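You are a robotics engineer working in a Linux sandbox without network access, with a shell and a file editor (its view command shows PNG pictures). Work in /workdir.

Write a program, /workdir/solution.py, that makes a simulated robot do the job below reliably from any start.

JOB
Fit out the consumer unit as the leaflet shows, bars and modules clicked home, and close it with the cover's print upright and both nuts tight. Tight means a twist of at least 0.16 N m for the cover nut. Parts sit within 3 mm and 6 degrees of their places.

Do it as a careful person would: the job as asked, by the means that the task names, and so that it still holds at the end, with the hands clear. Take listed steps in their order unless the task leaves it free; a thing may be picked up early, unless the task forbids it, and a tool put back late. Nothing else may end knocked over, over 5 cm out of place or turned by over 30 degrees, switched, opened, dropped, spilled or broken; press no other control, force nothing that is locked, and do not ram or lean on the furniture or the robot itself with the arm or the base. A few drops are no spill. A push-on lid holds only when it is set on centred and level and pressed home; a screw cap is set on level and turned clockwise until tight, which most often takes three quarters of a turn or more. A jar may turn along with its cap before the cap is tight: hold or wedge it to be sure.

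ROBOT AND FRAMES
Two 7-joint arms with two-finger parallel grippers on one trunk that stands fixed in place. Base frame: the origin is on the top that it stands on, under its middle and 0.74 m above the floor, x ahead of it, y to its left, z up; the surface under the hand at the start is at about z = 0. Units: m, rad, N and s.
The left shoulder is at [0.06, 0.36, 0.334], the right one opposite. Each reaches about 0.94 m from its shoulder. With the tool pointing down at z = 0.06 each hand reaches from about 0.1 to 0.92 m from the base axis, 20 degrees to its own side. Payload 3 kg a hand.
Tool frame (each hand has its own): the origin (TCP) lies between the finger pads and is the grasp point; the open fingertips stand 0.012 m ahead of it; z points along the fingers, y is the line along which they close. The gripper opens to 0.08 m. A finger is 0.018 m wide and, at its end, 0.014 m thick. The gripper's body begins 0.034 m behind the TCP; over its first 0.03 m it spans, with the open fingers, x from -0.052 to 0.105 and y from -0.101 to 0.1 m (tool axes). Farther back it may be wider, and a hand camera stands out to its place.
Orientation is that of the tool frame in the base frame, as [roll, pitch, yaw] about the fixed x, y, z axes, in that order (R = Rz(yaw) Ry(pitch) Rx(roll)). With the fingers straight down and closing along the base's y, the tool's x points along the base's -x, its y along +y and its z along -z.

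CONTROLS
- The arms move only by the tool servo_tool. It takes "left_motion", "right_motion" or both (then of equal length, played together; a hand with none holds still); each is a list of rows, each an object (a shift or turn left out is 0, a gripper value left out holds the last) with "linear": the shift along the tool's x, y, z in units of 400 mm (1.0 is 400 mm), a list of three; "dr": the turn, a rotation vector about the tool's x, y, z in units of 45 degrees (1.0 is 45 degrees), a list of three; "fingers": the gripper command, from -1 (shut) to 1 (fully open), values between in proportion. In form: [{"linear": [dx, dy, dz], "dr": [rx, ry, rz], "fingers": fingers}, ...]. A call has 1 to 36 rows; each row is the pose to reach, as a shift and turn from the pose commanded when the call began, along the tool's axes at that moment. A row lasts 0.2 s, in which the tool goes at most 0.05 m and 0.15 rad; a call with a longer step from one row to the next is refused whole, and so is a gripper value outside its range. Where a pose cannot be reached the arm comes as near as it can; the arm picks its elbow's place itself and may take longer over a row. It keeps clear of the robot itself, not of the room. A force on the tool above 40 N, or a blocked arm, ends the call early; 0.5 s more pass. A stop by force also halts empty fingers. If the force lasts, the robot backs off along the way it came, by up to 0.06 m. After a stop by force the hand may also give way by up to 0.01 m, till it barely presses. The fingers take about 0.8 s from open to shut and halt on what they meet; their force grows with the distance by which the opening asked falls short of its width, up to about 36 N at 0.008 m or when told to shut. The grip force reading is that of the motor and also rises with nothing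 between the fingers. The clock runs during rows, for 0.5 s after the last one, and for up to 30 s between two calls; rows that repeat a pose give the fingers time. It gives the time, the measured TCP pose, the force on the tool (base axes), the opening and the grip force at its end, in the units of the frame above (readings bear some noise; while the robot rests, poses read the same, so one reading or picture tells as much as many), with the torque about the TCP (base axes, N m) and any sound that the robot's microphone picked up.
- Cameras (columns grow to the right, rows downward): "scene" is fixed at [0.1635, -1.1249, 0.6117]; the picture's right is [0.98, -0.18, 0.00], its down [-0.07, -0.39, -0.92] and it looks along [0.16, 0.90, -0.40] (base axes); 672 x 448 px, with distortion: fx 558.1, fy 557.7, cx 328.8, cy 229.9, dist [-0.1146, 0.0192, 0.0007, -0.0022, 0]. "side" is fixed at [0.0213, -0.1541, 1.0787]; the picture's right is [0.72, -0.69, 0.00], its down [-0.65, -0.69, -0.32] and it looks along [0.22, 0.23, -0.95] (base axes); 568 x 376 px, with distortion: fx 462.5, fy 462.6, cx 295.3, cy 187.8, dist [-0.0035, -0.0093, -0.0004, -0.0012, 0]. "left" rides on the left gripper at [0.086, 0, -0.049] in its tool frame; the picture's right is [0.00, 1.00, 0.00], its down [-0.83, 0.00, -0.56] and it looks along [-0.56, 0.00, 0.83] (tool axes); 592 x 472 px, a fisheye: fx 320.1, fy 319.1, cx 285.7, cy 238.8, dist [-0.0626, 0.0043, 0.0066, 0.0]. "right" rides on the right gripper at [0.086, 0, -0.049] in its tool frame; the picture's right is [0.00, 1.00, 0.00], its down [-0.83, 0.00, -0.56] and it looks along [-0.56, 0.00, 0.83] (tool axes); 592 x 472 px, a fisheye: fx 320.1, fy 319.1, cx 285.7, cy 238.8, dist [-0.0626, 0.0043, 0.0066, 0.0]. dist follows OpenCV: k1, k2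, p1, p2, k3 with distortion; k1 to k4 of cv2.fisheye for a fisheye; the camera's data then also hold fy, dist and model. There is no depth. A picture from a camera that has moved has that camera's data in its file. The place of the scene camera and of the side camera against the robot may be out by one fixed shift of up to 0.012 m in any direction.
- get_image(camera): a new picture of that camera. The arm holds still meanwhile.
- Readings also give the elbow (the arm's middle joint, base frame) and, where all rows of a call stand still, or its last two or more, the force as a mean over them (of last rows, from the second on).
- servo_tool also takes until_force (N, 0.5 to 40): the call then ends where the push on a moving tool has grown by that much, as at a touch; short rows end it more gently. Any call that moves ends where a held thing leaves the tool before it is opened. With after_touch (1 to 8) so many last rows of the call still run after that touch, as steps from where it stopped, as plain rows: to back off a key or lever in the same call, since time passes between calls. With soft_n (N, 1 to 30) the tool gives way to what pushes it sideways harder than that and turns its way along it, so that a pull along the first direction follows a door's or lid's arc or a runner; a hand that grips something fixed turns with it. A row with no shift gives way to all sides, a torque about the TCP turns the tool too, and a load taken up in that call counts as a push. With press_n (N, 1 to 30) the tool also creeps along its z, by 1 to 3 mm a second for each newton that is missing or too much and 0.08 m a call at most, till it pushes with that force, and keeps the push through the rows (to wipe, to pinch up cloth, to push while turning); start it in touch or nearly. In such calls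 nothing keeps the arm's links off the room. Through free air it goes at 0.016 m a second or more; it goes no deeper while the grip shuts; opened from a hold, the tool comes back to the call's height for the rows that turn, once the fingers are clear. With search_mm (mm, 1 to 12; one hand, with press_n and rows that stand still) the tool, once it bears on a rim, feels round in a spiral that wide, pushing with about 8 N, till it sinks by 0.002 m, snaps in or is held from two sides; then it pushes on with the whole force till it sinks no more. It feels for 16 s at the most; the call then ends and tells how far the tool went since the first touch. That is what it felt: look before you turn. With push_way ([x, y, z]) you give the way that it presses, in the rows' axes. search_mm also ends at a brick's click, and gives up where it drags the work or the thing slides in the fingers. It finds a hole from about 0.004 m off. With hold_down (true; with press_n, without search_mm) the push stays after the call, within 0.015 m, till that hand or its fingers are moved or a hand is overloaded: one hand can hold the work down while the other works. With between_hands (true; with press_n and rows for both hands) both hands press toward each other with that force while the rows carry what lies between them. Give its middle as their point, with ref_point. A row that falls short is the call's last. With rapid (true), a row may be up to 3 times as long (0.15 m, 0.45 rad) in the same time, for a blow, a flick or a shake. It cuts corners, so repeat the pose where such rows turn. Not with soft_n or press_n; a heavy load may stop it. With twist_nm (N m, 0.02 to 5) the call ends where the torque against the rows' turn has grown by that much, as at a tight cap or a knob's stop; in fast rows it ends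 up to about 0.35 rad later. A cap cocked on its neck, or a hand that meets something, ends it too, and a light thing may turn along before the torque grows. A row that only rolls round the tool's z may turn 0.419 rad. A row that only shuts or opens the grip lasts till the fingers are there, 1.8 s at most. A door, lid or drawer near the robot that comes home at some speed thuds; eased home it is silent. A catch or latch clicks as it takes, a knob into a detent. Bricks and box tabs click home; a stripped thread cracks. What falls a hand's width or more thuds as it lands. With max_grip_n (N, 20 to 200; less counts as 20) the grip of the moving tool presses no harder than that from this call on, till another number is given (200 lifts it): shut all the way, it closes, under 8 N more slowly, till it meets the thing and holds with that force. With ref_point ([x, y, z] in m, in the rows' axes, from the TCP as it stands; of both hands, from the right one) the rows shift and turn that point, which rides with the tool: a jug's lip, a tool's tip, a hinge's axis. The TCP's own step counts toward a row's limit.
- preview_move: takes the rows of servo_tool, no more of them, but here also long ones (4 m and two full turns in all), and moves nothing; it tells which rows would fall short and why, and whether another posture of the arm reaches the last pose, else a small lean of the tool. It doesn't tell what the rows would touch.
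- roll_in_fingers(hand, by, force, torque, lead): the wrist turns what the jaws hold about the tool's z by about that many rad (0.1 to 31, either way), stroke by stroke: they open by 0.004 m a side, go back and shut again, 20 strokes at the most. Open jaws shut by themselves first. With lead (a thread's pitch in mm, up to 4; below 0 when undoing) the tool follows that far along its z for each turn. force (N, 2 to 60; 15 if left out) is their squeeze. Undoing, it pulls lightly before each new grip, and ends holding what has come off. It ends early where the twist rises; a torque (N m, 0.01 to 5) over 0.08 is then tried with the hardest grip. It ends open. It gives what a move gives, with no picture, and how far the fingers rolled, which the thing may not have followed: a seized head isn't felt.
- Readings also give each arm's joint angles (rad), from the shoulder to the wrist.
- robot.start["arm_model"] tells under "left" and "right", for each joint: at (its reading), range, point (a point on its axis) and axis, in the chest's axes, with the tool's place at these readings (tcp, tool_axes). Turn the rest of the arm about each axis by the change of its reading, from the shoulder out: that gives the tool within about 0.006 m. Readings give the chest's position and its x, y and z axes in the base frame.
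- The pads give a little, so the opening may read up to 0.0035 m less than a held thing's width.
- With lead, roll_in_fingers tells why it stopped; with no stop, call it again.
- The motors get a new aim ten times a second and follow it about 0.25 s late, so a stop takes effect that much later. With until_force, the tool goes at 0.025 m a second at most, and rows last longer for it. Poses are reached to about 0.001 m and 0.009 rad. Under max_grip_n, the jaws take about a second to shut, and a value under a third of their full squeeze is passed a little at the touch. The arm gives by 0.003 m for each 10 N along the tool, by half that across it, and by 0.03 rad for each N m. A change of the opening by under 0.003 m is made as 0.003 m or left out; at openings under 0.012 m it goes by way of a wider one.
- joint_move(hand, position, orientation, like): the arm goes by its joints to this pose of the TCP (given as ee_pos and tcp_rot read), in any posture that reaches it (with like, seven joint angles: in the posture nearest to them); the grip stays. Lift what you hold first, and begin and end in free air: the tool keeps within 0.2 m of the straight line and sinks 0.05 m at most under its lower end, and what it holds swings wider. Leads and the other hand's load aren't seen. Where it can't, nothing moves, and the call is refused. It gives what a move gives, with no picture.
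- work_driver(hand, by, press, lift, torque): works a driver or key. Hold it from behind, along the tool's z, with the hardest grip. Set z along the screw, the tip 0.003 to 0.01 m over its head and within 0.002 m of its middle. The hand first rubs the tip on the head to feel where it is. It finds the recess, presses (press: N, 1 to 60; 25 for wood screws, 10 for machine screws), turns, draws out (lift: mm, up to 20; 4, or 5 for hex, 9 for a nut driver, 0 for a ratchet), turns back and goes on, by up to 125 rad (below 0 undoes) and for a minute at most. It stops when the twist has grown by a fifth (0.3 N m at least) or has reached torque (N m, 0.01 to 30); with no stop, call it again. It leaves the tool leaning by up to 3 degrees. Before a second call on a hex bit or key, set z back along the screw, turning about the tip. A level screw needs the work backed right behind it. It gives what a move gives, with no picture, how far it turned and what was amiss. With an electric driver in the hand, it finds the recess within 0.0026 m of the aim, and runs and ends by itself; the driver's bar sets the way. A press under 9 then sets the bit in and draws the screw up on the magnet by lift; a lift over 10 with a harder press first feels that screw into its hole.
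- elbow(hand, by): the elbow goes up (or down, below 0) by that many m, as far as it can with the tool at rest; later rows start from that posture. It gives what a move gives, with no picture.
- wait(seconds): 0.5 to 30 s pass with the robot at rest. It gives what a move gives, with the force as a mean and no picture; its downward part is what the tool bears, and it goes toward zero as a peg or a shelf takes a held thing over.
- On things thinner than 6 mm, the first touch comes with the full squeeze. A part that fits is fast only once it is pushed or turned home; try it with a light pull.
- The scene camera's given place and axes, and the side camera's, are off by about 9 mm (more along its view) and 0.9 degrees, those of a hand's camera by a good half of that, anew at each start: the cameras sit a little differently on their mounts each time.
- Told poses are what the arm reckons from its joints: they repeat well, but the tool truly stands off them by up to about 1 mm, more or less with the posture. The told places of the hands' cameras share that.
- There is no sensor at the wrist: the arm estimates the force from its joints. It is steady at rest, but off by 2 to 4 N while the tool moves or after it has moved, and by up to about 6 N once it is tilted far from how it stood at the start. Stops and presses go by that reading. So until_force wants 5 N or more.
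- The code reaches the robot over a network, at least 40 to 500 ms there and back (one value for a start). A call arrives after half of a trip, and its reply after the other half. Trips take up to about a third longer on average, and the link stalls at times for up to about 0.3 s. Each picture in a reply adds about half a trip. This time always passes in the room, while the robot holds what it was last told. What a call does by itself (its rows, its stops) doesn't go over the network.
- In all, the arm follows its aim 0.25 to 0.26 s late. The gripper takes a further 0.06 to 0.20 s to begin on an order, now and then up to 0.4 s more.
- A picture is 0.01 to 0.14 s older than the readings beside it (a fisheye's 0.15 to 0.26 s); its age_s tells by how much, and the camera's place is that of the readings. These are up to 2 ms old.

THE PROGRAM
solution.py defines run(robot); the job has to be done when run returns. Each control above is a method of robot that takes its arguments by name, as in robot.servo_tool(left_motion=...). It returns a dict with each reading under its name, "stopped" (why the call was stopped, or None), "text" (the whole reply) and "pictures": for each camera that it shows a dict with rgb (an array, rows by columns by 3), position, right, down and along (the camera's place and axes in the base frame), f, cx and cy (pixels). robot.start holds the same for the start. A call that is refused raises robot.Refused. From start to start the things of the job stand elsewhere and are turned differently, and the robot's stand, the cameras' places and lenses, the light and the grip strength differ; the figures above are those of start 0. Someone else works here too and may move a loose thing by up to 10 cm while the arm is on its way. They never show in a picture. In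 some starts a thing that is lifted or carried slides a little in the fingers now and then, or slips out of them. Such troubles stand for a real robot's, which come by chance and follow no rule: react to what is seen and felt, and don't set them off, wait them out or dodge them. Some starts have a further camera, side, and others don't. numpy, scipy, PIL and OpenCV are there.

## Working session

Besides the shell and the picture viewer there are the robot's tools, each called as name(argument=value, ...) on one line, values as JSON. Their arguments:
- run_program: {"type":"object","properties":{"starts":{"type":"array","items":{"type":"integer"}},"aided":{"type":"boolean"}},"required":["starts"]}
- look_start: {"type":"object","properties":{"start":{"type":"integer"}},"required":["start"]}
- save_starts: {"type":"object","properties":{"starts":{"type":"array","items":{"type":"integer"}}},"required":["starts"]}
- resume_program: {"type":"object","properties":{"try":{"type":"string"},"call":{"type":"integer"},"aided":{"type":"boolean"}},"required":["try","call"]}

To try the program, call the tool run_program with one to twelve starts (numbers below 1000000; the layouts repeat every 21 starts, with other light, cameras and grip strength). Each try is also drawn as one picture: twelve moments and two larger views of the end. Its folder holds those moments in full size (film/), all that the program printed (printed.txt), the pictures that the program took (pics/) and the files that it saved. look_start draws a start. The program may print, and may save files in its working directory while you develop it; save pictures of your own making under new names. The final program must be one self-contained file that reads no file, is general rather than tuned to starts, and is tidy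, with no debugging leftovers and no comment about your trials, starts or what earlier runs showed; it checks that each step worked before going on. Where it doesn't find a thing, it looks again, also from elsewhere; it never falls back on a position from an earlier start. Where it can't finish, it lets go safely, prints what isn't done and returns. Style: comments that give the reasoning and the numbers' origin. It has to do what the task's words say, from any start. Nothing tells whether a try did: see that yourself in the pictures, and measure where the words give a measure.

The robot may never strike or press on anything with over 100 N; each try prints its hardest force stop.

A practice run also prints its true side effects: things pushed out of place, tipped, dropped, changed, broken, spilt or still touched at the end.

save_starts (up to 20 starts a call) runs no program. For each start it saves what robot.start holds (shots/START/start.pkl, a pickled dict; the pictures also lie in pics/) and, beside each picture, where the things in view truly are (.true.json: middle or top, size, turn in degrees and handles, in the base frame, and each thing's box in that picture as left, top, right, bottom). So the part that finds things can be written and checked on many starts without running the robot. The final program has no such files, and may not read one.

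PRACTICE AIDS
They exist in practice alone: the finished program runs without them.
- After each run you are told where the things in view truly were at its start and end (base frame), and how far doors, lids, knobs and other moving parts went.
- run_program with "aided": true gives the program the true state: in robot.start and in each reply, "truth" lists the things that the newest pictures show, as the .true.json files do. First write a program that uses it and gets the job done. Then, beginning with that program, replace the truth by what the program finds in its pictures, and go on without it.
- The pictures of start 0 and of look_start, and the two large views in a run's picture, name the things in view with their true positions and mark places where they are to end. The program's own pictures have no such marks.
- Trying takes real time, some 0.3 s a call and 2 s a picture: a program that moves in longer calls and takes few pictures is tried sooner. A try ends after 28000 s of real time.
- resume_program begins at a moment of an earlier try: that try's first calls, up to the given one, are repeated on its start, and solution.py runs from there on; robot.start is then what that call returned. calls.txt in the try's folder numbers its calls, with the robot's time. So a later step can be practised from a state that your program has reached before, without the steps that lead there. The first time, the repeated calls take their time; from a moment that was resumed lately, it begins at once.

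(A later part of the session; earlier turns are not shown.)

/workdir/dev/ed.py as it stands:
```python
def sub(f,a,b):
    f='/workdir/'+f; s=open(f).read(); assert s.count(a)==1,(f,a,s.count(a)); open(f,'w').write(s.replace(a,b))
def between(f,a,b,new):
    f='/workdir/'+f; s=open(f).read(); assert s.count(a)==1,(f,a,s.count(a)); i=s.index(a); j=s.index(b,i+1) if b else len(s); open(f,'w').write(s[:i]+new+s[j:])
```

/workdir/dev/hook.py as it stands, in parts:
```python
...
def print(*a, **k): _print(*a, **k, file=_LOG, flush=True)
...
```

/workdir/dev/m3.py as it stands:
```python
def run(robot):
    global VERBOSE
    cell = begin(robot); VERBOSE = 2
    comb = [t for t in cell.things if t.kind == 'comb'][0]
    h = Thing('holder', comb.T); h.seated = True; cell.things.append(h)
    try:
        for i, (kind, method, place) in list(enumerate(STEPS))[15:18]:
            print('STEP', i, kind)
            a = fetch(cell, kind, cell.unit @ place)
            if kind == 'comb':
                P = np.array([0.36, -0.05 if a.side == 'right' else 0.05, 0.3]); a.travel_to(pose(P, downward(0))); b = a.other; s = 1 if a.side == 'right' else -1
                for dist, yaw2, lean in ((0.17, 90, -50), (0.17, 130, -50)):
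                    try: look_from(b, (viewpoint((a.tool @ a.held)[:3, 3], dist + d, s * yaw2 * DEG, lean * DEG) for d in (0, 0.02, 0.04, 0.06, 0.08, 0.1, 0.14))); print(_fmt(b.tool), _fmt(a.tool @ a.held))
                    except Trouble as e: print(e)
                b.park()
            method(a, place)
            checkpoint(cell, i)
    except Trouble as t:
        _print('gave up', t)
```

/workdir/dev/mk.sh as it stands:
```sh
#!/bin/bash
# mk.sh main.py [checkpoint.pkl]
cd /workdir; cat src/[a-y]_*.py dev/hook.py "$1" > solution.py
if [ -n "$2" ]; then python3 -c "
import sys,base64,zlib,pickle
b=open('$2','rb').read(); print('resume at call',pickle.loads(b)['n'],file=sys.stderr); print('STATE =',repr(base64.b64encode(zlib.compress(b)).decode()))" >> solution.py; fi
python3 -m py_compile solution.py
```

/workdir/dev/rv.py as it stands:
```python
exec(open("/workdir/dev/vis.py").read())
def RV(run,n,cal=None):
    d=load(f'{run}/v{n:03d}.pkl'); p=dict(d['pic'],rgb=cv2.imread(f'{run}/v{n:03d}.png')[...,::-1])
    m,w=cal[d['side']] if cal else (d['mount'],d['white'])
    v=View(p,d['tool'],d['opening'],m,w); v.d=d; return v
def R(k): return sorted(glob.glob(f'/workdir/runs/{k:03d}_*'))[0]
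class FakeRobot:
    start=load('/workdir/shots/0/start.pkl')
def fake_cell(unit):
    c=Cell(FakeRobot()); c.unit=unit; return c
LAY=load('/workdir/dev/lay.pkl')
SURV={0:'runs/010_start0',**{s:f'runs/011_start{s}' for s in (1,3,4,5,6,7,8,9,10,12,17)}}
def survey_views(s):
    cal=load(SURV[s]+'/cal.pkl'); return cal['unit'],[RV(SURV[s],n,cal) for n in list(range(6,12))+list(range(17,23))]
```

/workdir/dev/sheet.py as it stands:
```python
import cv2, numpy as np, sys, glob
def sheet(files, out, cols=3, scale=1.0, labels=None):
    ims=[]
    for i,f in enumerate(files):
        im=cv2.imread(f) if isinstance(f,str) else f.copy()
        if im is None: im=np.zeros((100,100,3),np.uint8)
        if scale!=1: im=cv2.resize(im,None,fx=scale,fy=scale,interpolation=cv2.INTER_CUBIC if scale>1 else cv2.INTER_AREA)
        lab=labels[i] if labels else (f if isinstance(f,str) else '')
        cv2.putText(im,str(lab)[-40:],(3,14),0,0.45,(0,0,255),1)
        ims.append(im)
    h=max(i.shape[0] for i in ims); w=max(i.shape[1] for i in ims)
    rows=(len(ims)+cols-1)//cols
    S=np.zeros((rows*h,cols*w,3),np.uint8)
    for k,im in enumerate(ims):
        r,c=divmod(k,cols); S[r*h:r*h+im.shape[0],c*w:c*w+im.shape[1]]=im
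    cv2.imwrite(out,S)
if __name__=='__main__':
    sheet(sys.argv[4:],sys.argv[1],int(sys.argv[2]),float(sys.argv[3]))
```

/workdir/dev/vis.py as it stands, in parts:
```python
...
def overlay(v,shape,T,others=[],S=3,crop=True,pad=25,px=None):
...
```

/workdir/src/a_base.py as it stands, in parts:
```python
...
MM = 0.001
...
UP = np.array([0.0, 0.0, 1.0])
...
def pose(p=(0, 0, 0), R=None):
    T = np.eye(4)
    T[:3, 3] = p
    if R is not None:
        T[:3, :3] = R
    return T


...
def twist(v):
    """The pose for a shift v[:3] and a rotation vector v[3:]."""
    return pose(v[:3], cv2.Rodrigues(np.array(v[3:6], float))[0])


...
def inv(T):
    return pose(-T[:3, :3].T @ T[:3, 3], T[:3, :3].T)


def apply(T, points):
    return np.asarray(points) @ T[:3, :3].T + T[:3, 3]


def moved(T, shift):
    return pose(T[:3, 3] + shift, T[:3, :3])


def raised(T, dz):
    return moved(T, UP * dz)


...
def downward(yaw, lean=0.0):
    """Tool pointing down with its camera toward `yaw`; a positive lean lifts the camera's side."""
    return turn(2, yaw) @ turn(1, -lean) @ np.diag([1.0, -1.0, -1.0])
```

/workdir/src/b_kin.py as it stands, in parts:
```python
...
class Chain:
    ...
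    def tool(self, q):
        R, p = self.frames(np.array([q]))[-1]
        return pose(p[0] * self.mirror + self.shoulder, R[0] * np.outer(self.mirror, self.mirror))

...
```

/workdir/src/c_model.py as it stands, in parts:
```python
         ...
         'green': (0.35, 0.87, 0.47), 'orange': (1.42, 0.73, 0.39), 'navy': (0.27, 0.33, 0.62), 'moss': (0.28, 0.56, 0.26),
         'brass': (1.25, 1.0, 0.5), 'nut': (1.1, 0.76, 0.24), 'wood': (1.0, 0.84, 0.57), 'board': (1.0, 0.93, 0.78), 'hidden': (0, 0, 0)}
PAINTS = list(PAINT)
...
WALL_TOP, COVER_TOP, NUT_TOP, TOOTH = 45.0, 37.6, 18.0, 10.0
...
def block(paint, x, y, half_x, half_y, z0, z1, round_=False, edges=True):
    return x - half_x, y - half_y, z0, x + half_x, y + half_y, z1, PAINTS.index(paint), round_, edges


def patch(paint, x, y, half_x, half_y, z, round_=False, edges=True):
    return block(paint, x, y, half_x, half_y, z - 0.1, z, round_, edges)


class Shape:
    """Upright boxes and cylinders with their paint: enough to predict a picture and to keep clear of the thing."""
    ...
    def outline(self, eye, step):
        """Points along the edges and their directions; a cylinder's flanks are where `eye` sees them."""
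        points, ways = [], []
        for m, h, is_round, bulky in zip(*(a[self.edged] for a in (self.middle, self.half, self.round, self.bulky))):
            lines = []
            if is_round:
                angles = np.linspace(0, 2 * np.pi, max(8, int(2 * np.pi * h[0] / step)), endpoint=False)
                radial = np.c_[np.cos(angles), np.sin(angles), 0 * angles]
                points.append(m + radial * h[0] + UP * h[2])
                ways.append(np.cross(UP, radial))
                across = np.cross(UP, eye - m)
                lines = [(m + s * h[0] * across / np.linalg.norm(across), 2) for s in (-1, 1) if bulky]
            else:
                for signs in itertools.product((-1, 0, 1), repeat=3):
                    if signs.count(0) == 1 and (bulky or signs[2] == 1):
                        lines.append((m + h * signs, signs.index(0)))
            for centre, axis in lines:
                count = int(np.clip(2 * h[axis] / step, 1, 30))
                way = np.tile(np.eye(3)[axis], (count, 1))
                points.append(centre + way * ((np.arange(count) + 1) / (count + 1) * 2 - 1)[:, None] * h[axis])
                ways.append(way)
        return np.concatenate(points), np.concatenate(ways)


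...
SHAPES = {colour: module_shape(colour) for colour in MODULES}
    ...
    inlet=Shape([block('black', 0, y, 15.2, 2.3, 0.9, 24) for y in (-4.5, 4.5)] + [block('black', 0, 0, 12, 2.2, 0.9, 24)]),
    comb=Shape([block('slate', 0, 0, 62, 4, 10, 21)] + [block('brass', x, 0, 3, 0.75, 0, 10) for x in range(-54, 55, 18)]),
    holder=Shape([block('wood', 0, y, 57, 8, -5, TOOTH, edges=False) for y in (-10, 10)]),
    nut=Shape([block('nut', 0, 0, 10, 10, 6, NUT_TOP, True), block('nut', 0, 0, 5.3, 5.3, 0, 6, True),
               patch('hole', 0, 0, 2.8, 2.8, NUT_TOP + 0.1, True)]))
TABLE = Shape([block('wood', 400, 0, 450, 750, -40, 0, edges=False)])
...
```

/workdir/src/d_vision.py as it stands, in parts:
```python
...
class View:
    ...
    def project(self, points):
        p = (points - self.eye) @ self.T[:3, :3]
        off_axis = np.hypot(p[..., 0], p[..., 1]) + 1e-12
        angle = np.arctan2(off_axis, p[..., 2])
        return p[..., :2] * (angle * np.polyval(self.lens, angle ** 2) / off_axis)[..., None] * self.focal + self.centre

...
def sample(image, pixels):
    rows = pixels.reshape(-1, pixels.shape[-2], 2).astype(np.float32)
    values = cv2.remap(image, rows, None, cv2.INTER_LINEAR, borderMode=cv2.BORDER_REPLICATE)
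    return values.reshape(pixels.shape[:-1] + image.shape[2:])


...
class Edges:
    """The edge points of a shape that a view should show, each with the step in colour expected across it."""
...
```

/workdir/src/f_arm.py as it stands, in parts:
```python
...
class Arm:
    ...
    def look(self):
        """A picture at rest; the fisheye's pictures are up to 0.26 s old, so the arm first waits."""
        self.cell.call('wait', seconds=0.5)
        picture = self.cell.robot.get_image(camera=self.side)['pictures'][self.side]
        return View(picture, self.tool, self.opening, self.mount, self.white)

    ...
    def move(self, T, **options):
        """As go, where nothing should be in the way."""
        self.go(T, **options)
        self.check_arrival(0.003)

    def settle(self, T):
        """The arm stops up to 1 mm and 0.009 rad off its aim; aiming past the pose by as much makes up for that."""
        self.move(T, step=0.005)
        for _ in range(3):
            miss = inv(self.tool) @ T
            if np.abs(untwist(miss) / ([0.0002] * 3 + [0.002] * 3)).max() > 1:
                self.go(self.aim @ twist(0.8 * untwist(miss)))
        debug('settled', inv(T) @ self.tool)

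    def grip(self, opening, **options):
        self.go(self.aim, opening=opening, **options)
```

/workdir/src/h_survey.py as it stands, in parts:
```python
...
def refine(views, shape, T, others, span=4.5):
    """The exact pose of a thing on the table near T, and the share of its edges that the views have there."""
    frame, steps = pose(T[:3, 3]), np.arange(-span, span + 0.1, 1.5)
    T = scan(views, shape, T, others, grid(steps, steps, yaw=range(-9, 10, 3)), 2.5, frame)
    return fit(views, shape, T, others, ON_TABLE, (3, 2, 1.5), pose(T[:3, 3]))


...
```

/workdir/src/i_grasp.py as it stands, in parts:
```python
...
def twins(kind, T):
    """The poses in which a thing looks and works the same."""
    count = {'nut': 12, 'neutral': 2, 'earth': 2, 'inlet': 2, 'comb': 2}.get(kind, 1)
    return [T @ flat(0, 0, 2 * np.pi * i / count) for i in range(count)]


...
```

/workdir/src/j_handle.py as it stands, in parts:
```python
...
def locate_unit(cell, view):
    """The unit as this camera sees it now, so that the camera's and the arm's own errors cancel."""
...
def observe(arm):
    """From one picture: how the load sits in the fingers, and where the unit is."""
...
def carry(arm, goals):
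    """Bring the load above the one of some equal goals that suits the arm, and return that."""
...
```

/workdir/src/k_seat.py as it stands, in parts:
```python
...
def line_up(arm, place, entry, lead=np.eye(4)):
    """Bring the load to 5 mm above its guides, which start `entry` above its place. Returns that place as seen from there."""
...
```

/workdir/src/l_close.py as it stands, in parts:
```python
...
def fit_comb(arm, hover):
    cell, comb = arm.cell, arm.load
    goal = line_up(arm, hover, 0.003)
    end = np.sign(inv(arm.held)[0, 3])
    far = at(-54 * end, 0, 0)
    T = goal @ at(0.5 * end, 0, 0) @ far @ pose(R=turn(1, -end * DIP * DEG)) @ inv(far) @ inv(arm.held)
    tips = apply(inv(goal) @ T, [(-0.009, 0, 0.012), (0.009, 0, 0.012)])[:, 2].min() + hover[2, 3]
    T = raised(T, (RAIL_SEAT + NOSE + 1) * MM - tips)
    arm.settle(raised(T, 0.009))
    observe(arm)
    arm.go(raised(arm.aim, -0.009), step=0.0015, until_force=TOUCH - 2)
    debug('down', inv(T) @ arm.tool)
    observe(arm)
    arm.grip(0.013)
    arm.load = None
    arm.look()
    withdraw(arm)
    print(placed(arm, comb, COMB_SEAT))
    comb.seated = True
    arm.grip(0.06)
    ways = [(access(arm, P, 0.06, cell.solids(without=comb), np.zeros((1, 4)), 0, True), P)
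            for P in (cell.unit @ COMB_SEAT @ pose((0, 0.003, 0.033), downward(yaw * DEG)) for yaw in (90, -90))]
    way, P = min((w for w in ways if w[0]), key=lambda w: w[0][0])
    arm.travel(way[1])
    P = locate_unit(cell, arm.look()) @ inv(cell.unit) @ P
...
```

resume_program(try="runs/023_start1", call=663, aided=true)

```text
start 1: the program ran to its end; ended at 984 s after 26 calls; force stops 0; side effects: cu busbar is still touched; picture: runs/024_start1/film.png
truly, at the start (base frame, m): cable inlet middle [0.179, 0.039, 0.012], turned -79.0 degrees; cable inlet middle [0.204, -0.055, 0.012], turned -119.0 degrees; comb busbar middle [0.485, -0.22, 0.015], turned -90.0 degrees; consumer unit cover middle [0.379, 0.387, 0.028], turned -88.0 degrees; neutral bar middle [0.17, 0.242, 0.011], turned -56.0 degrees; earth bar middle [0.221, 0.338, 0.011], turned -115.0 degrees; red main switch middle [0.393, -0.284, 0.037], turned -80.0 degrees; yellow trip switch middle [0.396, -0.162, 0.037], turned -87.0 degrees; purple marked breaker middle [0.22, -0.301, 0.037], turned -81.0 degrees; blue marked breaker middle [0.184, -0.128, 0.037], turned -83.0 degrees; blue marked breaker middle [0.239, -0.354, 0.037], turned -84.0 degrees; black marked breaker middle [0.183, -0.242, 0.037], turned -92.0 degrees; green marked breaker middle [0.364, -0.444, 0.037], turned -91.0 degrees; green marked breaker middle [0.297, -0.143, 0.037], turned -117.0 degrees; stair timer module middle [0.385, -0.207, 0.035], turned -93.0 degrees; blank module middle [0.368, -0.344, 0.033], turned -98.0 degrees
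truly, at the end (base frame, m): cable inlet middle [0.272, -0.01, 0.033], turned -90.0 degrees; cable inlet middle [0.272, 0.11, 0.033], turned 89.0 degrees; comb busbar middle [0.324, 0.051, 0.148], turned 90.0 degrees; consumer unit cover middle [0.379, 0.387, 0.028], turned -88.0 degrees; neutral bar middle [0.422, 0.11, 0.036], turned -90.0 degrees; earth bar middle [0.422, -0.01, 0.036], turned -90.0 degrees; red main switch middle [0.36, 0.149, 0.059], turned -90.0 degrees; yellow trip switch middle [0.36, 0.113, 0.059], turned -90.0 degrees; purple marked breaker middle [0.36, 0.086, 0.059], turned -90.0 degrees; blue marked breaker middle [0.36, 0.068, 0.059], turned -90.0 degrees; blue marked breaker middle [0.36, 0.05, 0.059], turned -90.0 degrees; black marked breaker middle [0.36, 0.032, 0.059], turned -90.0 degrees; green marked breaker middle [0.36, -0.004, 0.059], turned -90.0 degrees; green marked breaker middle [0.36, 0.014, 0.059], turned -90.0 degrees; stair timer module middle [0.36, -0.022, 0.057], turned -90.0 degrees; blank module middle [0.36, -0.04, 0.055], turned -90.0 degrees
gave up the comb does not sit in the fingers as it should
```

```bash
cd /workdir; cut -c1-170 runs/024_start1/log.txt; ls runs/024_start1/v*.png; python3 dev/sheet.py view/a.png 2 1.3 runs/024_start1/v*.png
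```

```text
STEP 15 comb
   choice ('right', 3) cost 20 q [-0.4  0.1  0.6  2.6  0.2  0.4  1.6] [ 484.  -258.4   30.9] yaw 89.9 tilt 9.0 
   [940] joint r 483.8 -258.6 120.8 F 0 -1 1 w51.0  
   [942] servo r 483.9 -258.6 120.8 F 0 -1 1 w59.8  
   v76   sight comb 1.00 -0.6 0.9 -0.0 0 0 2
   [944] servo r 485.5 -257.9 120.8 F 0 0 1 w24.1  
   [946] servo r 485.4 -257.7 70.8 F -1 0 0 w24.1  
   [948] servo r 485.6 -257.7 30.5 F 0 0 1 w24.1  
   [949] servo r 485.4 -257.7 30.5 F 0 1 1 w7.1  
   [951] servo r 485.1 -257.8 120.9 F 0 0 0 w7.1  
   [957] joint r 360.4 -49.7 299.7 F -1 0 0 w7.1  
   [960] joint l 457.4 577.5 459.9 F -2 -1 1 w57.1  
   [963] joint l 393.8 106.3 328.3 F 0 -1 -1 w57.1  
   v77[393.8 106.3 328.2] yaw 90.2 tilt 50.0 [393.8 -49.9 268.3] yaw 179.9 tilt 9.1
   [966] joint l 397.3 108.3 291.0 F -4 -4 0 w57.1  
   [968] joint l 342.5 101.3 255.2 F -2 -4 -1 w57.1  
   [969] joint l 293.5 69.7 329.0 F -4 -5 -3 w57.1  
   v78[293.5  69.3 328.6] yaw 130.2 tilt 49.8 [393.7 -49.8 268.4] yaw 179.9 tilt 9.1
   [974] joint l 389.4 206.8 212.0 F -3 -2 -1 w57.1  
   [976] joint l 550.2 487.4 394.7 F -2 -5 -1 w57.1  
   [979] joint l 137.4 813.7 524.5 F 1 0 1 w57.1  
   [982] joint r 323.7 88.6 163.5 F 0 0 -1 w7.1  
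   v79   held comb 0.00 0.0 0.0 0.0 -0 -0 0
   slid comb 0.00 0.0 0.0 0.0 0 -0 -0
runs/024_start1/v076.png
runs/024_start1/v077.png
runs/024_start1/v078.png
runs/024_start1/v079.png
```

View /workdir/view/a.png

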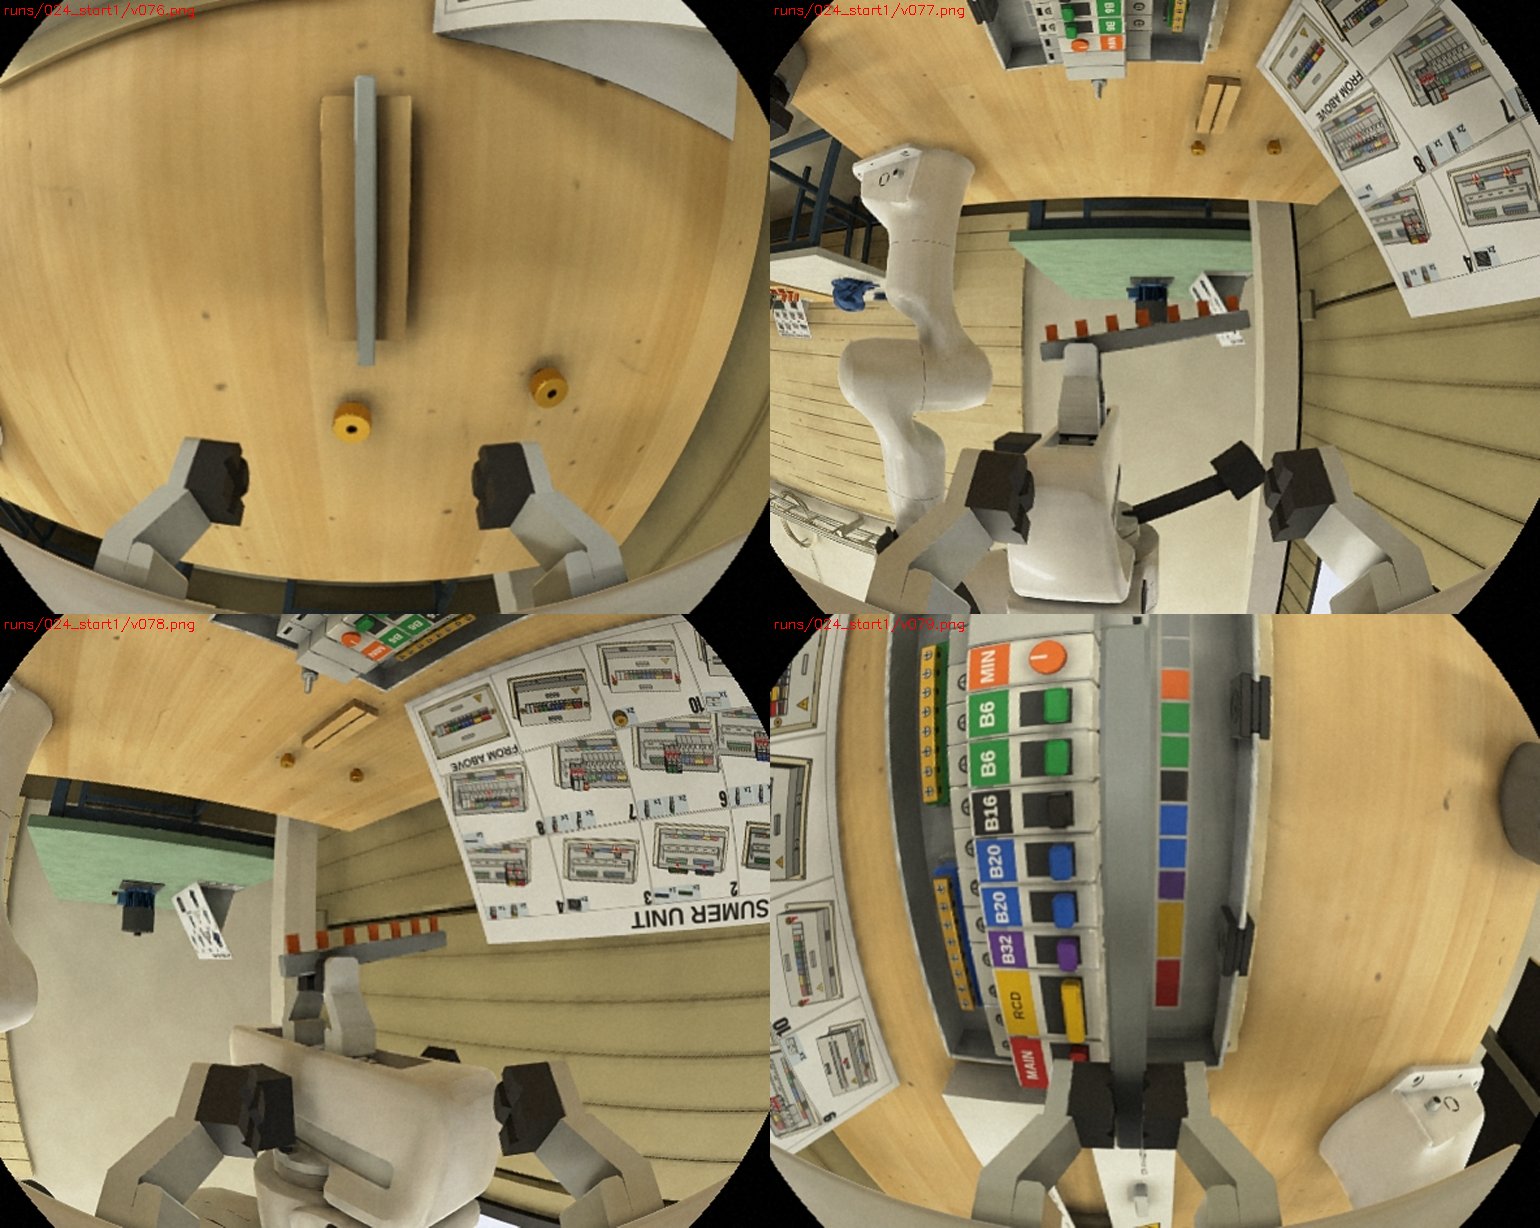

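```bash
cd /workdir; cat > dev/t39.py <<'E'
exec(open('dev/rv.py').read())
run='runs/024_start1'
def shp(w,t,h,H,L): return Shape([block('slate', 0, 0, L, 4, h, H)] + [block('red', x, 0, w, t, 0, h) for x in range(-54, 55, 18)])
sh=shp(3,0.75,10,21,62); ims=[]
H=RV(run,79).d['load'][1]; T0=pose([0.3604,-0.0497,0.2997],downward(0))@H
for n in (77,78):
    v=RV(run,n); T=T0.copy()
    import itertools
    # fit on gradient magnitude
    g=np.sqrt(sum(cv2.Sobel(cv2.GaussianBlur(v.image[...,c],(0,0),0.7),-1,dx,1-dx)**2 for c in range(3) for dx in (0,1)))
    pts,_=sh.outline(apply(inv(T),v.eye),MM)
    from scipy.optimize import minimize
    f=lambda x:-sample(g,v.project(apply(T@twist(np.r_[x[0],0,x[1],0,x[2]*20,0]*MM),pts))[None]).mean()
    best=min((minimize(f,[a,b,0],method='Nelder-Mead',options=dict(initial_simplex=np.r_[[[a,b,0]],[a,b,0]+np.eye(3)*0.5])) for a in (-1,0,1) for b in (-1,0,1)),key=lambda r:r.fun); print(best.x)
    x=best.x; T=T@twist(np.r_[x[0],0,x[1],0,x[2]*20,0]*MM)
    uv=v.project(apply(T,pts)); lo=(uv.min(0)-8).astype(int); hi=(uv.max(0)+8).astype(int); S=1500/(hi-lo)[0]
    im=cv2.resize(v.rgb[lo[1]:hi[1],lo[0]:hi[0],::-1].astype(np.uint8),None,fx=S,fy=S,interpolation=cv2.INTER_CUBIC)
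    for q in uv: cv2.circle(im,tuple((((q-lo+0.5)*S-0.5)*16).astype(int)),16,(0,255,0),-1,cv2.LINE_AA,4)
    ims.append(im[:,:1495])
    print(sample(v.image,v.project(apply(T,np.array([[0,0,5],[18,0,5],[9,0,15]])*MM))[None]))
cv2.imwrite('view/a.png',np.vstack(ims))
v=RV(run,79); print(v.image[[50,150,300,400],355],v.image[[50,150,300],390])
E
python3 dev/t39.py
```

```text
[ 0.2712 -0.3265 -0.2087]
[[[0.6986 0.3073 0.107 ]
  [0.692  0.2901 0.0721]
  [0.5218 0.5219 0.5107]]]
[ 0.3304 -0.4959 -0.6277]
[[[0.7647 0.3386 0.1105]
  [0.6295 0.2846 0.0975]
  [0.5182 0.5115 0.5161]]]
[[0.4354 0.4297 0.416 ]
 [0.4543 0.4617 0.4671]
 [0.9907 0.9812 0.9342]
 [0.9655 0.9042 0.759 ]] [[1.1548 0.994  0.7298]
 [1.1043 0.9491 0.6933]
 [1.0223 0.8337 0.562 ]]
```

View /workdir/view/a.png

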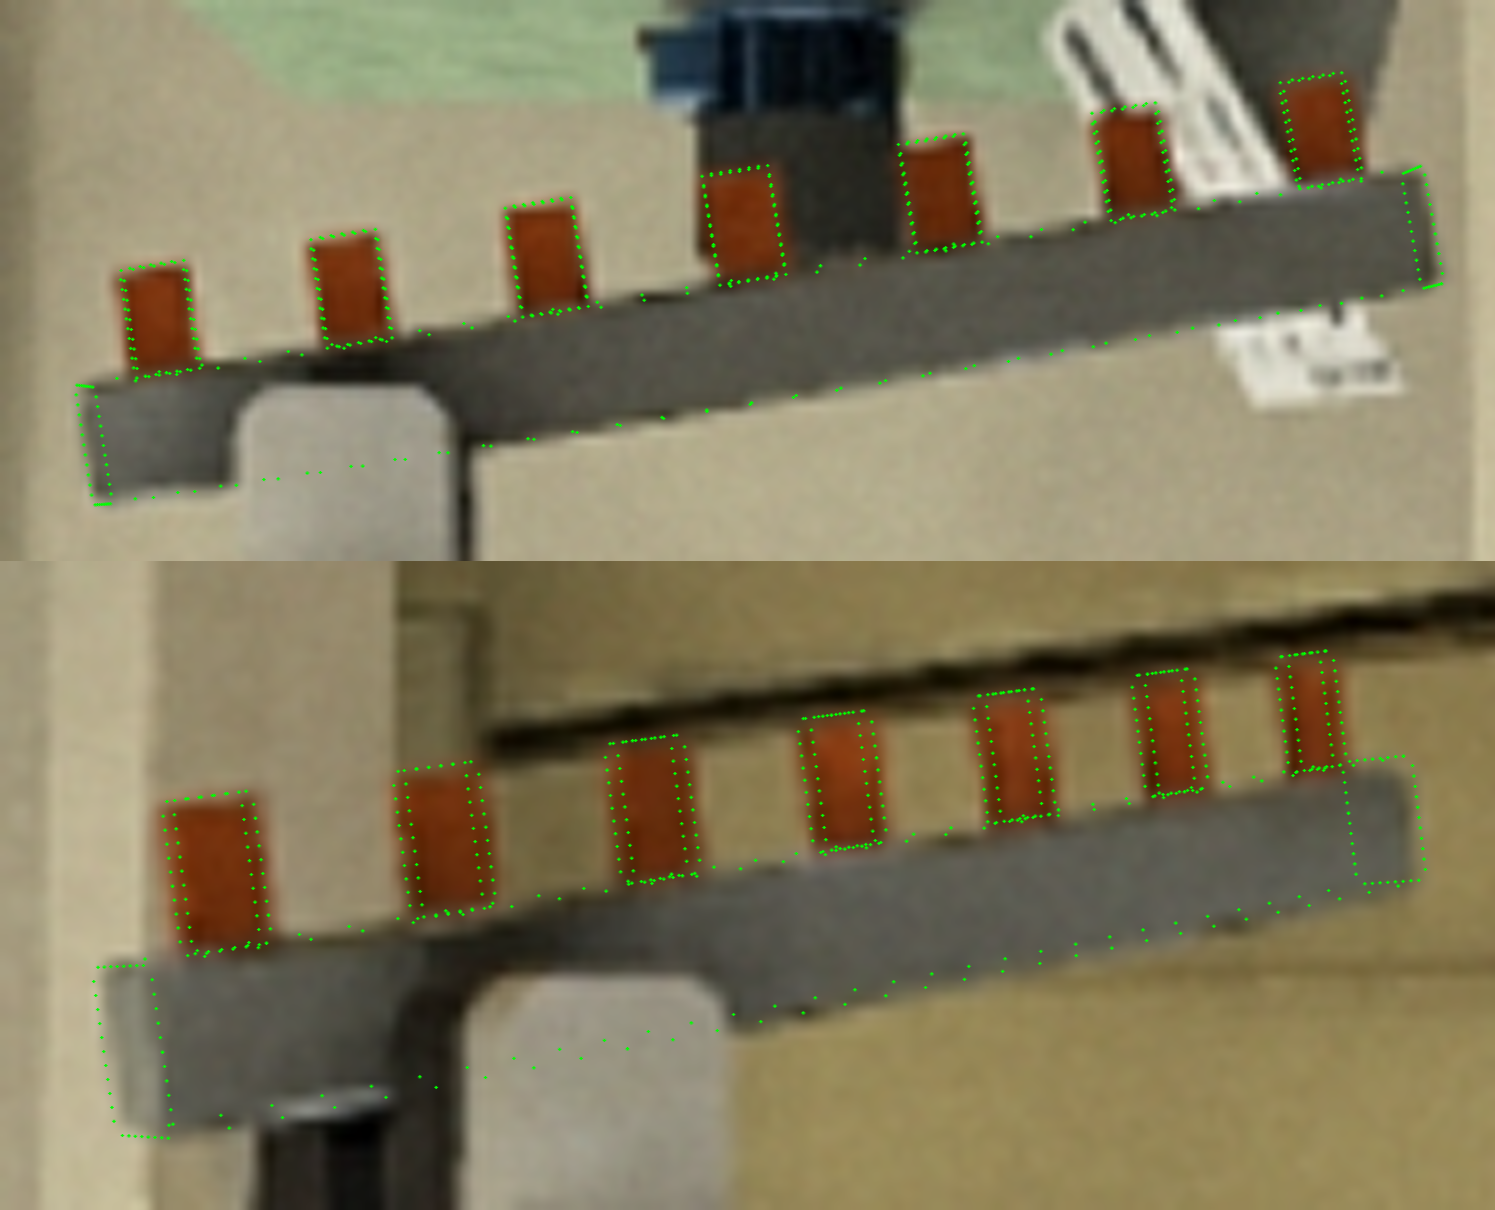

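```bash
cd /workdir; python3 - <<'E'
exec(open('dev/ed.py').read())
sub('src/c_model.py',"block('brass', x, 0, 3, 0.75, 0, 10)","block('copper', x, 0, 3.2, 0.9, 0, 10)")
sub('src/c_model.py',"'brass': (1.25, 1.0, 0.5),","'brass': (1.25, 1.0, 0.5), 'copper': (1.1, 0.5, 0.18),")
between('src/l_close.py',"    goal = line_up(arm, hover, 0.003)","    end =","""    hover = inv(cell.unit) @ carry(arm, twins('comb', cell.unit @ hover))
    above = arm.aim
    arm.move(moved(above, -0.095 * cell.unit[:3, 1]))
    observe(arm)
    arm.move(above)
    arm.move(raised(cell.unit @ hover @ inv(arm.held), 0.012), step=0.015)
    goal = locate_unit(cell, arm.look()) @ hover
""")
sub('src/l_close.py',"""    arm.settle(raised(T, 0.009))
    observe(arm)
""","""    arm.settle(raised(T, 0.009))
    arm.look()
""")
sub('src/l_close.py',"""    observe(arm)
    arm.grip(0.013)""","""    arm.look()
    arm.grip(0.013)""")
between('dev/m3.py',"            if kind == 'comb':","            method(a","")
E
dev/mk.sh dev/m3.py runs/023_start1/ck_14.pkl
```

```text
resume at call 663
```

resume_program(try="runs/023_start1", call=663, aided=true)

```text
start 1: the program ran to its end; ended at 1095 s after 108 calls; force stops 0; side effects: none; picture: runs/025_start1/film.png
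truly, at the start (base frame, m): cable inlet middle [0.179, 0.039, 0.012], turned -79.0 degrees; cable inlet middle [0.204, -0.055, 0.012], turned -119.0 degrees; comb busbar middle [0.485, -0.22, 0.015], turned -90.0 degrees; consumer unit cover middle [0.379, 0.387, 0.028], turned -88.0 degrees; neutral bar middle [0.17, 0.242, 0.011], turned -56.0 degrees; earth bar middle [0.221, 0.338, 0.011], turned -115.0 degrees; red main switch middle [0.393, -0.284, 0.037], turned -80.0 degrees; yellow trip switch middle [0.396, -0.162, 0.037], turned -87.0 degrees; purple marked breaker middle [0.22, -0.301, 0.037], turned -81.0 degrees; blue marked breaker middle [0.184, -0.128, 0.037], turned -83.0 degrees; blue marked breaker middle [0.239, -0.354, 0.037], turned -84.0 degrees; black marked breaker middle [0.183, -0.242, 0.037], turned -92.0 degrees; green marked breaker middle [0.364, -0.444, 0.037], turned -91.0 degrees; green marked breaker middle [0.297, -0.143, 0.037], turned -117.0 degrees; stair timer module middle [0.385, -0.207, 0.035], turned -93.0 degrees; blank module middle [0.368, -0.344, 0.033], turned -98.0 degrees
truly, at the end (base frame, m): cable inlet middle [0.272, -0.01, 0.033], turned -90.0 degrees; cable inlet middle [0.272, 0.11, 0.033], turned 89.0 degrees; comb busbar middle [0.324, 0.05, 0.067], turned 90.0 degrees; consumer unit cover middle [0.36, 0.049, 0.073], turned -90.0 degrees; neutral bar middle [0.422, 0.11, 0.036], turned -90.0 degrees; earth bar middle [0.422, -0.01, 0.036], turned -90.0 degrees; red main switch middle [0.36, 0.149, 0.059], turned -90.0 degrees; yellow trip switch middle [0.36, 0.113, 0.059], turned -90.0 degrees; purple marked breaker middle [0.36, 0.086, 0.059], turned -90.0 degrees; blue marked breaker middle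 [0.36, 0.068, 0.059], turned -90.0 degrees; blue marked breaker middle [0.36, 0.05, 0.059], turned -90.0 degrees; black marked breaker middle [0.36, 0.032, 0.059], turned -90.0 degrees; green marked breaker middle [0.36, -0.004, 0.059], turned -90.0 degrees; green marked breaker middle [0.36, 0.014, 0.059], turned -90.0 degrees; stair timer module middle [0.36, -0.022, 0.057], turned -90.0 degrees; blank module middle [0.36, -0.04, 0.055], turned -90.0 degrees
gave up the nut is no longer in its place
```

```bash
cd /workdir; cut -c1-330 runs/025_start1/log.txt
```

```text
STEP 15 comb
   choice ('right', 3) cost 20 q [-0.4  0.1  0.6  2.6  0.2  0.4  1.6] [ 484.  -258.4   30.9] yaw 89.9 tilt 9.0 
   [940] joint r 483.8 -258.6 120.8 F 0 -1 1 w51.0  
   [942] servo r 483.9 -258.6 120.8 F 0 -1 1 w59.8  
   v76   sight comb 1.00 -0.6 1.0 -0.0 0 0 2
   [944] servo r 485.5 -257.9 120.8 F -1 0 1 w24.1  
   [946] servo r 485.4 -258.3 70.5 F 0 0 0 w24.1  
   [948] servo r 485.5 -257.6 30.6 F 1 0 1 w24.1  
   [949] servo r 485.6 -257.6 30.6 F 1 0 1 w7.1  
   [951] servo r 484.6 -258.3 121.2 F 0 0 0 w7.1  
   [954] joint r 436.4 -84.6 169.8 F -1 0 -1 w7.1  
   [956] joint r 323.3 88.1 163.4 F 0 -1 -1 w7.1  
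   [957] servo r 228.4 88.6 163.6 F 0 0 0 w7.1  
   v77   held comb 0.98 -0.0 0.4 -0.0 -1 -0 3
   slid comb 0.99 -0.5 0.5 -0.1 -1 -2 3
   unit 0.89 0.3 0.0 -0.0 3 -0 -0
   [962] servo r 323.4 87.9 163.2 F -1 0 -1 w7.1  
   [964] servo r 323.6 88.1 115.4 F 0 0 0 w7.1  
   v78   unit 0.80 0.0 -0.4 0.1 -0 -0 -0
   [968] servo r 323.8 83.4 109.9 F -1 -1 0 w7.1  
   [969] servo r 322.7 83.5 110.1 F -1 -1 0 w7.1  
   [970] servo r 322.8 83.4 110.4 F -1 0 0 w7.1  
   [971] servo r 323.9 83.5 110.0 F -1 0 0 w7.1  
   settled -0.1 -0.7 0.1 1 -3 -5
   v79   [974] servo r 323.9 83.3 100.6 F -1 -1 -1 w7.1  
   down 0.1 -0.7 0.5 -1 -2 -4
   v80   [976] servo r 323.9 83.5 100.8 F -1 -1 0 w12.9  
   v81   [979] servo r 323.4 83.4 131.4 F 0 -1 1 w12.9  
   v82   unit 0.91 0.4 -0.2 -0.2 -0 0 -0
   placed 0.20 0.2 0.0 -0.2 -0 -1 -0
False
   [984] servo r 323.5 83.4 131.1 F 0 -1 1 w60.2  
   [986] joint r 326.1 50.1 149.4 F -1 0 0 w60.2  
   v83   unit 0.83 -0.2 -0.1 -0.2 2 1 0
   [991] servo r 326.4 50.6 114.1 F 0 -1 2 w60.2  
   [995] servo r 326.4 50.5 89.5 F -1 -2 5 w59.8  
   touch -0.7 0.2 -0.2 1 0 -0
   [995] servo r 326.4 50.5 89.5 F 0 -1 1 w60.2  
   [996] servo r 326.4 50.6 89.5 F -1 -2 5 w59.8  
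   [997] servo r 326.7 51.0 89.5 F -2 -4 10 w59.8  
   [998] servo r 326.7 51.0 89.4 F -4 -4 15 w59.8  
   [998] servo r 326.6 51.0 89.4 F -2 -5 19 w59.8  
   [999] servo r 326.6 51.0 89.4 F -3 -4 24 w59.8  
   [1000] servo r 326.6 51.0 89.4 F -1 -4 25 w59.8  
   [1001] servo r 326.6 51.0 89.4 F -3 -3 29 w59.8  
   [1002] servo r 326.6 51.0 89.4 F -3 -3 32 w59.8  
   [1002] servo r 326.6 51.0 89.4 F -1 -3 34 w59.8  
False
   pressed -0.9 0.7 -0.1 1 -3 -0
   [1003] servo r 326.7 50.8 89.5 F 0 -1 2 w60.2  
   [1004] servo r 326.7 51.1 134.8 F 0 -1 0 w60.2  
   v84   unit 0.85 -0.3 0.2 -0.3 2 0 -0
   placed 0.67 -0.7 0.8 -0.5 -1 1 1
False
== checkpoint 15 after call 717 clock 1006 cpu 13
STEP 16 cover
   choice ('left', 3) cost 14 q [-0.1 -0.1  0.   2.8  0.   0.5 -1.6] [439.  389.1  52.5] yaw 92.4 tilt 0.0 
   [1011] joint r 531.2 -206.6 260.8 F 0 0 0 w60.2  
   [1013] joint r 492.6 -515.7 391.2 F 0 0 0 w60.2  
   [1015] joint r 137.8 -813.1 524.4 F -1 0 0 w60.2  
   [1017] joint l 410.8 676.5 314.7 F -1 1 2 w57.1  
   [1019] joint l 439.1 389.0 142.3 F -1 0 1 w57.1  
   v85   sight cover 0.97 0.5 -0.0 0.2 -1 0 -2
   [1022] servo l 439.3 388.4 142.3 F -2 -1 0 w29.9  
   [1024] servo l 439.8 388.2 92.5 F -2 -2 2 w29.9  
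   [1026] servo l 439.1 388.9 53.0 F 0 -1 3 w29.9  
   [1027] servo l 439.0 388.9 53.1 F -1 -1 3 w11.9  
   [1029] servo l 438.3 388.2 142.9 F -1 -2 -2 w11.9  
   [1031] joint l 515.0 308.6 244.5 F -1 -1 -2 w11.9  
   [1032] joint l 418.5 49.7 172.0 F 0 -2 -3 w11.9  
   v86   held cover 0.67 -0.0 -0.1 -0.1 1 1 -0
   slid cover 0.72 -9.0 0.1 -0.7 -1 7 0
   unit 0.94 -0.2 0.4 0.4 -2 0 1
   [1037] servo l 419.9 49.7 172.5 F -1 -2 -3 w11.9  
   [1038] servo l 420.1 50.7 138.0 F 0 -2 0 w11.9  
   [1040] servo l 420.5 50.6 117.6 F -1 -2 0 w11.9  
   v87   held cover 0.86 -0.0 0.0 -0.2 -0 -0 0
   slid cover 0.91 -2.4 0.2 -0.3 -0 4 2
   unit 0.94 0.2 0.5 0.1 -2 1 1
   [1045] servo l 419.7 49.9 113.4 F -1 -1 0 w11.9  
   [1046] servo l 419.7 50.0 112.4 F -1 -1 0 w11.9  
   [1046] servo l 420.5 49.9 112.9 F -1 -1 -1 w11.9  
   [1047] servo l 420.6 48.6 112.3 F -1 -1 0 w11.9  
   settled -1.1 0.4 0.5 -1 7 2
   v88   held cover 0.98 0.0 0.1 -0.0 -1 1 1
   slid cover 0.98 0.2 0.2 0.1 -1 -0 2
   unit 1.00 0.0 0.3 -0.0 -2 0 1
   [1052] servo l 419.8 50.0 112.4 F -1 -1 -1 w11.9  
   [1053] servo l 419.8 49.9 112.4 F -1 -1 -1 w11.9  
   [1054] servo l 419.8 49.9 112.7 F -1 -1 -1 w11.9  
   [1054] servo l 419.9 49.8 113.5 F -1 -1 -1 w11.9  
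   settled -0.1 -0.0 -0.9 3 6 -6
   v89   held cover 0.89 0.0 -0.0 0.2 -1 -1 -0
   slid cover 0.93 0.1 0.1 0.4 -0 -2 1
   unit 0.91 0.3 0.4 0.0 -2 0 1
   [1059] servo l 419.8 50.0 112.4 F 0 0 -1 w11.9  
   [1060] servo l 420.0 49.9 111.6 F -1 0 -1 w11.9  
   [1061] servo l 420.2 49.1 111.8 F -1 0 -1 w11.9  
   [1062] servo l 420.4 49.0 112.2 F -2 0 -1 w11.9  
   settled -0.7 0.4 -0.3 2 3 4
   [1065] servo l 420.3 49.6 97.9 F -1 -1 1 w11.9  touch
   down -0.3 0.2 1.1 -2 3 -4
   v90   held cover 0.99 -0.0 0.1 -0.1 -0 -2 1
   slid cover 0.99 -0.0 0.1 -0.1 -0 -2 1
   unit 0.99 0.1 0.6 0.2 -1 1 -1
   [1070] servo l 420.4 49.5 98.1 F 0 -1 0 w11.9  
   [1071] servo l 420.5 49.4 98.1 F -1 -2 2 w23.8  
   [1072] servo l 419.7 49.8 142.9 F -1 0 0 w23.8  
   v91   unit 0.99 0.0 0.4 -0.2 -0 1 0
   placed 1.00 0.6 0.2 0.6 -3 -3 4
True
== checkpoint 16 after call 764 clock 1074 cpu 32
STEP 17 nut
   choice ('right', 3) cost 9 q [ 0.1  0.1  0.   2.7  0.   0.4 -0. ] [ 477.3 -326.9   20. ] yaw -173.0 tilt 0.0 
   [1084] joint l 514.1 169.2 185.7 F -1 -2 1 w23.8  
   [1086] joint l 512.3 602.5 350.1 F 0 0 1 w23.8  
   [1089] joint l 139.6 813.4 523.9 F -1 -2 1 w23.8  
   [1091] joint r 455.4 -663.9 298.7 F -1 -1 0 w60.2  
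   [1093] joint r 477.3 -326.9 109.5 F -1 -1 1 w60.2  
   v92   sight nut 0.50 0.9 1.0 0.0 0 -0 -0
```

```bash
cd /workdir; cat > dev/t40.py <<'E'
exec(open('dev/rv.py').read())
ims=[]
for run,n in (('runs/025_start1',92),('runs/025_start1',76),('runs/023_start4',28),('runs/023_start4',24)):
    v=RV(run,n); T=min([T for k,T,s in v.d['things'] if k=='nut'],key=lambda T:np.linalg.norm(T[:3,3]-v.tool[:3,3]))
    T,s=refine([v],SHAPES['nut'],T,[],6); e=Edges(v,SHAPES['nut'],T,[]); print(n,round(s,2),len(e.points),T[:3,3])
    w=apply(inv(T),v.eye); w[2]=0; w/=np.linalg.norm(w); a=np.cross(UP,w)
    for name,p in (('top',a*0.006+[0,0,0.018]),('side',w*0.01+[0,0,0.012]),('wood',a*0.02),('far',-w*0.035),('near',w*0.012)): print('  ',name,sample(v.image,v.project(apply(T,p[None]))[None])[0,0].round(2),end='')
    print(); ims.append(overlay(v,SHAPES['nut'],T,px=400,pad=12))
sheet(ims,'view/a.png',4)
E
python3 dev/t40.py
```

```text
92 0.5 27 [ 0.4761 -0.3261  0.0001]
   top [1.01 0.74 0.25]   side [1.04 0.67 0.16]   wood [1.24 1.05 0.72]   far [1.19 1.   0.67]   near [1.16 0.98 0.68]
76 0.56 22 [ 0.4761 -0.3261  0.    ]
   top [1.37 1.07 0.4 ]   side [0.92 0.58 0.12]   wood [1.33 1.14 0.83]   far [1.25 1.07 0.75]   near [0.96 0.81 0.57]
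28 0.58 26 [ 0.5415 -0.3101  0.    ]
   top [0.83 0.61 0.18]   side [0.84 0.51 0.13]   wood [0.92 0.76 0.48]   far [0.92 0.76 0.48]   near [0.84 0.67 0.44]
24 0.74 23 [ 0.5415 -0.3101  0.    ]
   top [0.65 0.44 0.08]   side [0.55 0.33 0.05]   wood [0.71 0.55 0.35]   far [0.63 0.43 0.1 ]   near [0.63 0.49 0.3 ]
```

View /workdir/view/a.png

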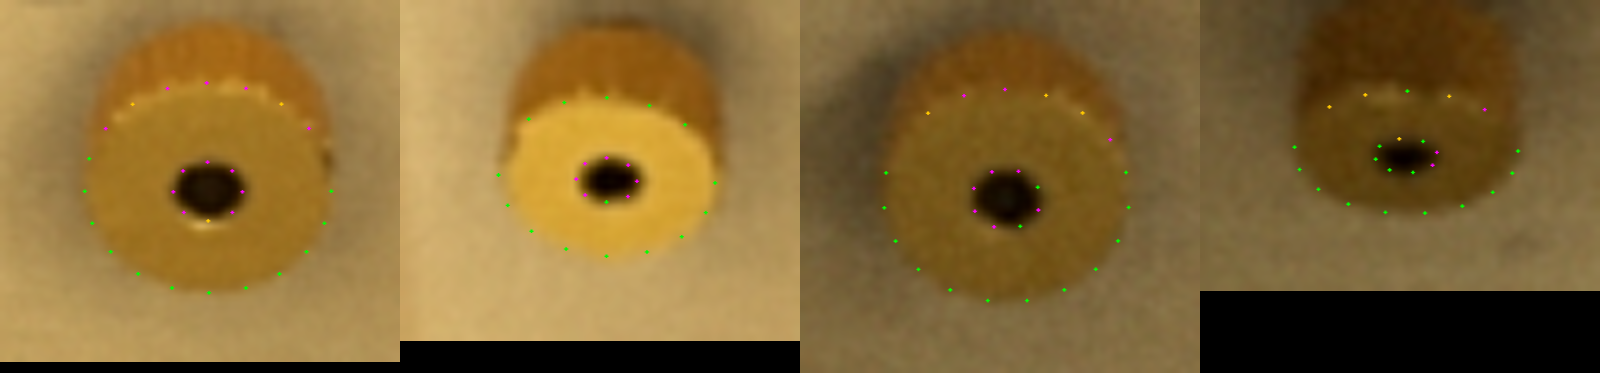

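```bash
cd /workdir; python3 - <<'E'
exec(open('dev/ed.py').read())
sub('src/c_model.py',"""    nut=Shape([block('nut', 0, 0, 10, 10, 6, NUT_TOP, True), block('nut', 0, 0, 5.3, 5.3, 0, 6, True),
               patch('hole', 0, 0, 2.8, 2.8, NUT_TOP + 0.1, True)]))""","""    nut=Shape([block('knurl', 0, 0, 10, 10, 6, NUT_TOP, True), block('knurl', 0, 0, 5.3, 5.3, 0, 6, True),
               patch('nut', 0, 0, 9.9, 9.9, NUT_TOP + 0.05, True, False), patch('bore', 0, 0, 2.8, 2.8, NUT_TOP + 0.1, True)]))""")
sub('src/c_model.py',"'nut': (1.1, 0.76, 0.24),","'nut': (1.1, 0.78, 0.25),\n         'knurl': (1.35, 0.87, 0.22), 'bore': (0.22, 0.14, 0.04),")
sub('src/c_model.py',"""                points.append(m + radial * h[0] + UP * h[2])
                ways.append(np.cross(UP, radial))
""","""                for level in (1, -1)[:1 + bulky]:
                    points.append(m + radial * h[0] + level * UP * h[2])
                    ways.append(np.cross(UP, radial))
""")
between('src/f_arm.py',"    def settle(","    def grip(","")
E
python3 dev/t40.py | grep -v top; cat > dev/t41.py <<'E'
exec(open('dev/rv.py').read())
run='runs/025_start1'
ims=[cv2.resize(RV(run,n).rgb[:,170:410,::-1].astype(np.uint8),None,fx=1.5,fy=1.5,interpolation=cv2.INTER_CUBIC) for n in (79,80,81,82)]
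b=[cv2.resize(RV(run,n).rgb[...,::-1].astype(np.uint8),(720,574),interpolation=cv2.INTER_CUBIC) for n in (84,89)]
cv2.imwrite('view/a.png',np.vstack([np.hstack(ims),np.hstack(b)]))
E
python3 dev/t41.py
```

```text
92 0.97 34 [ 0.4761 -0.326   0.    ]
76 1.0 30 [ 0.4765 -0.3261 -0.    ]
28 0.94 34 [ 0.5417 -0.3102 -0.    ]
24 0.96 33 [ 0.5417 -0.3101 -0.    ]
```

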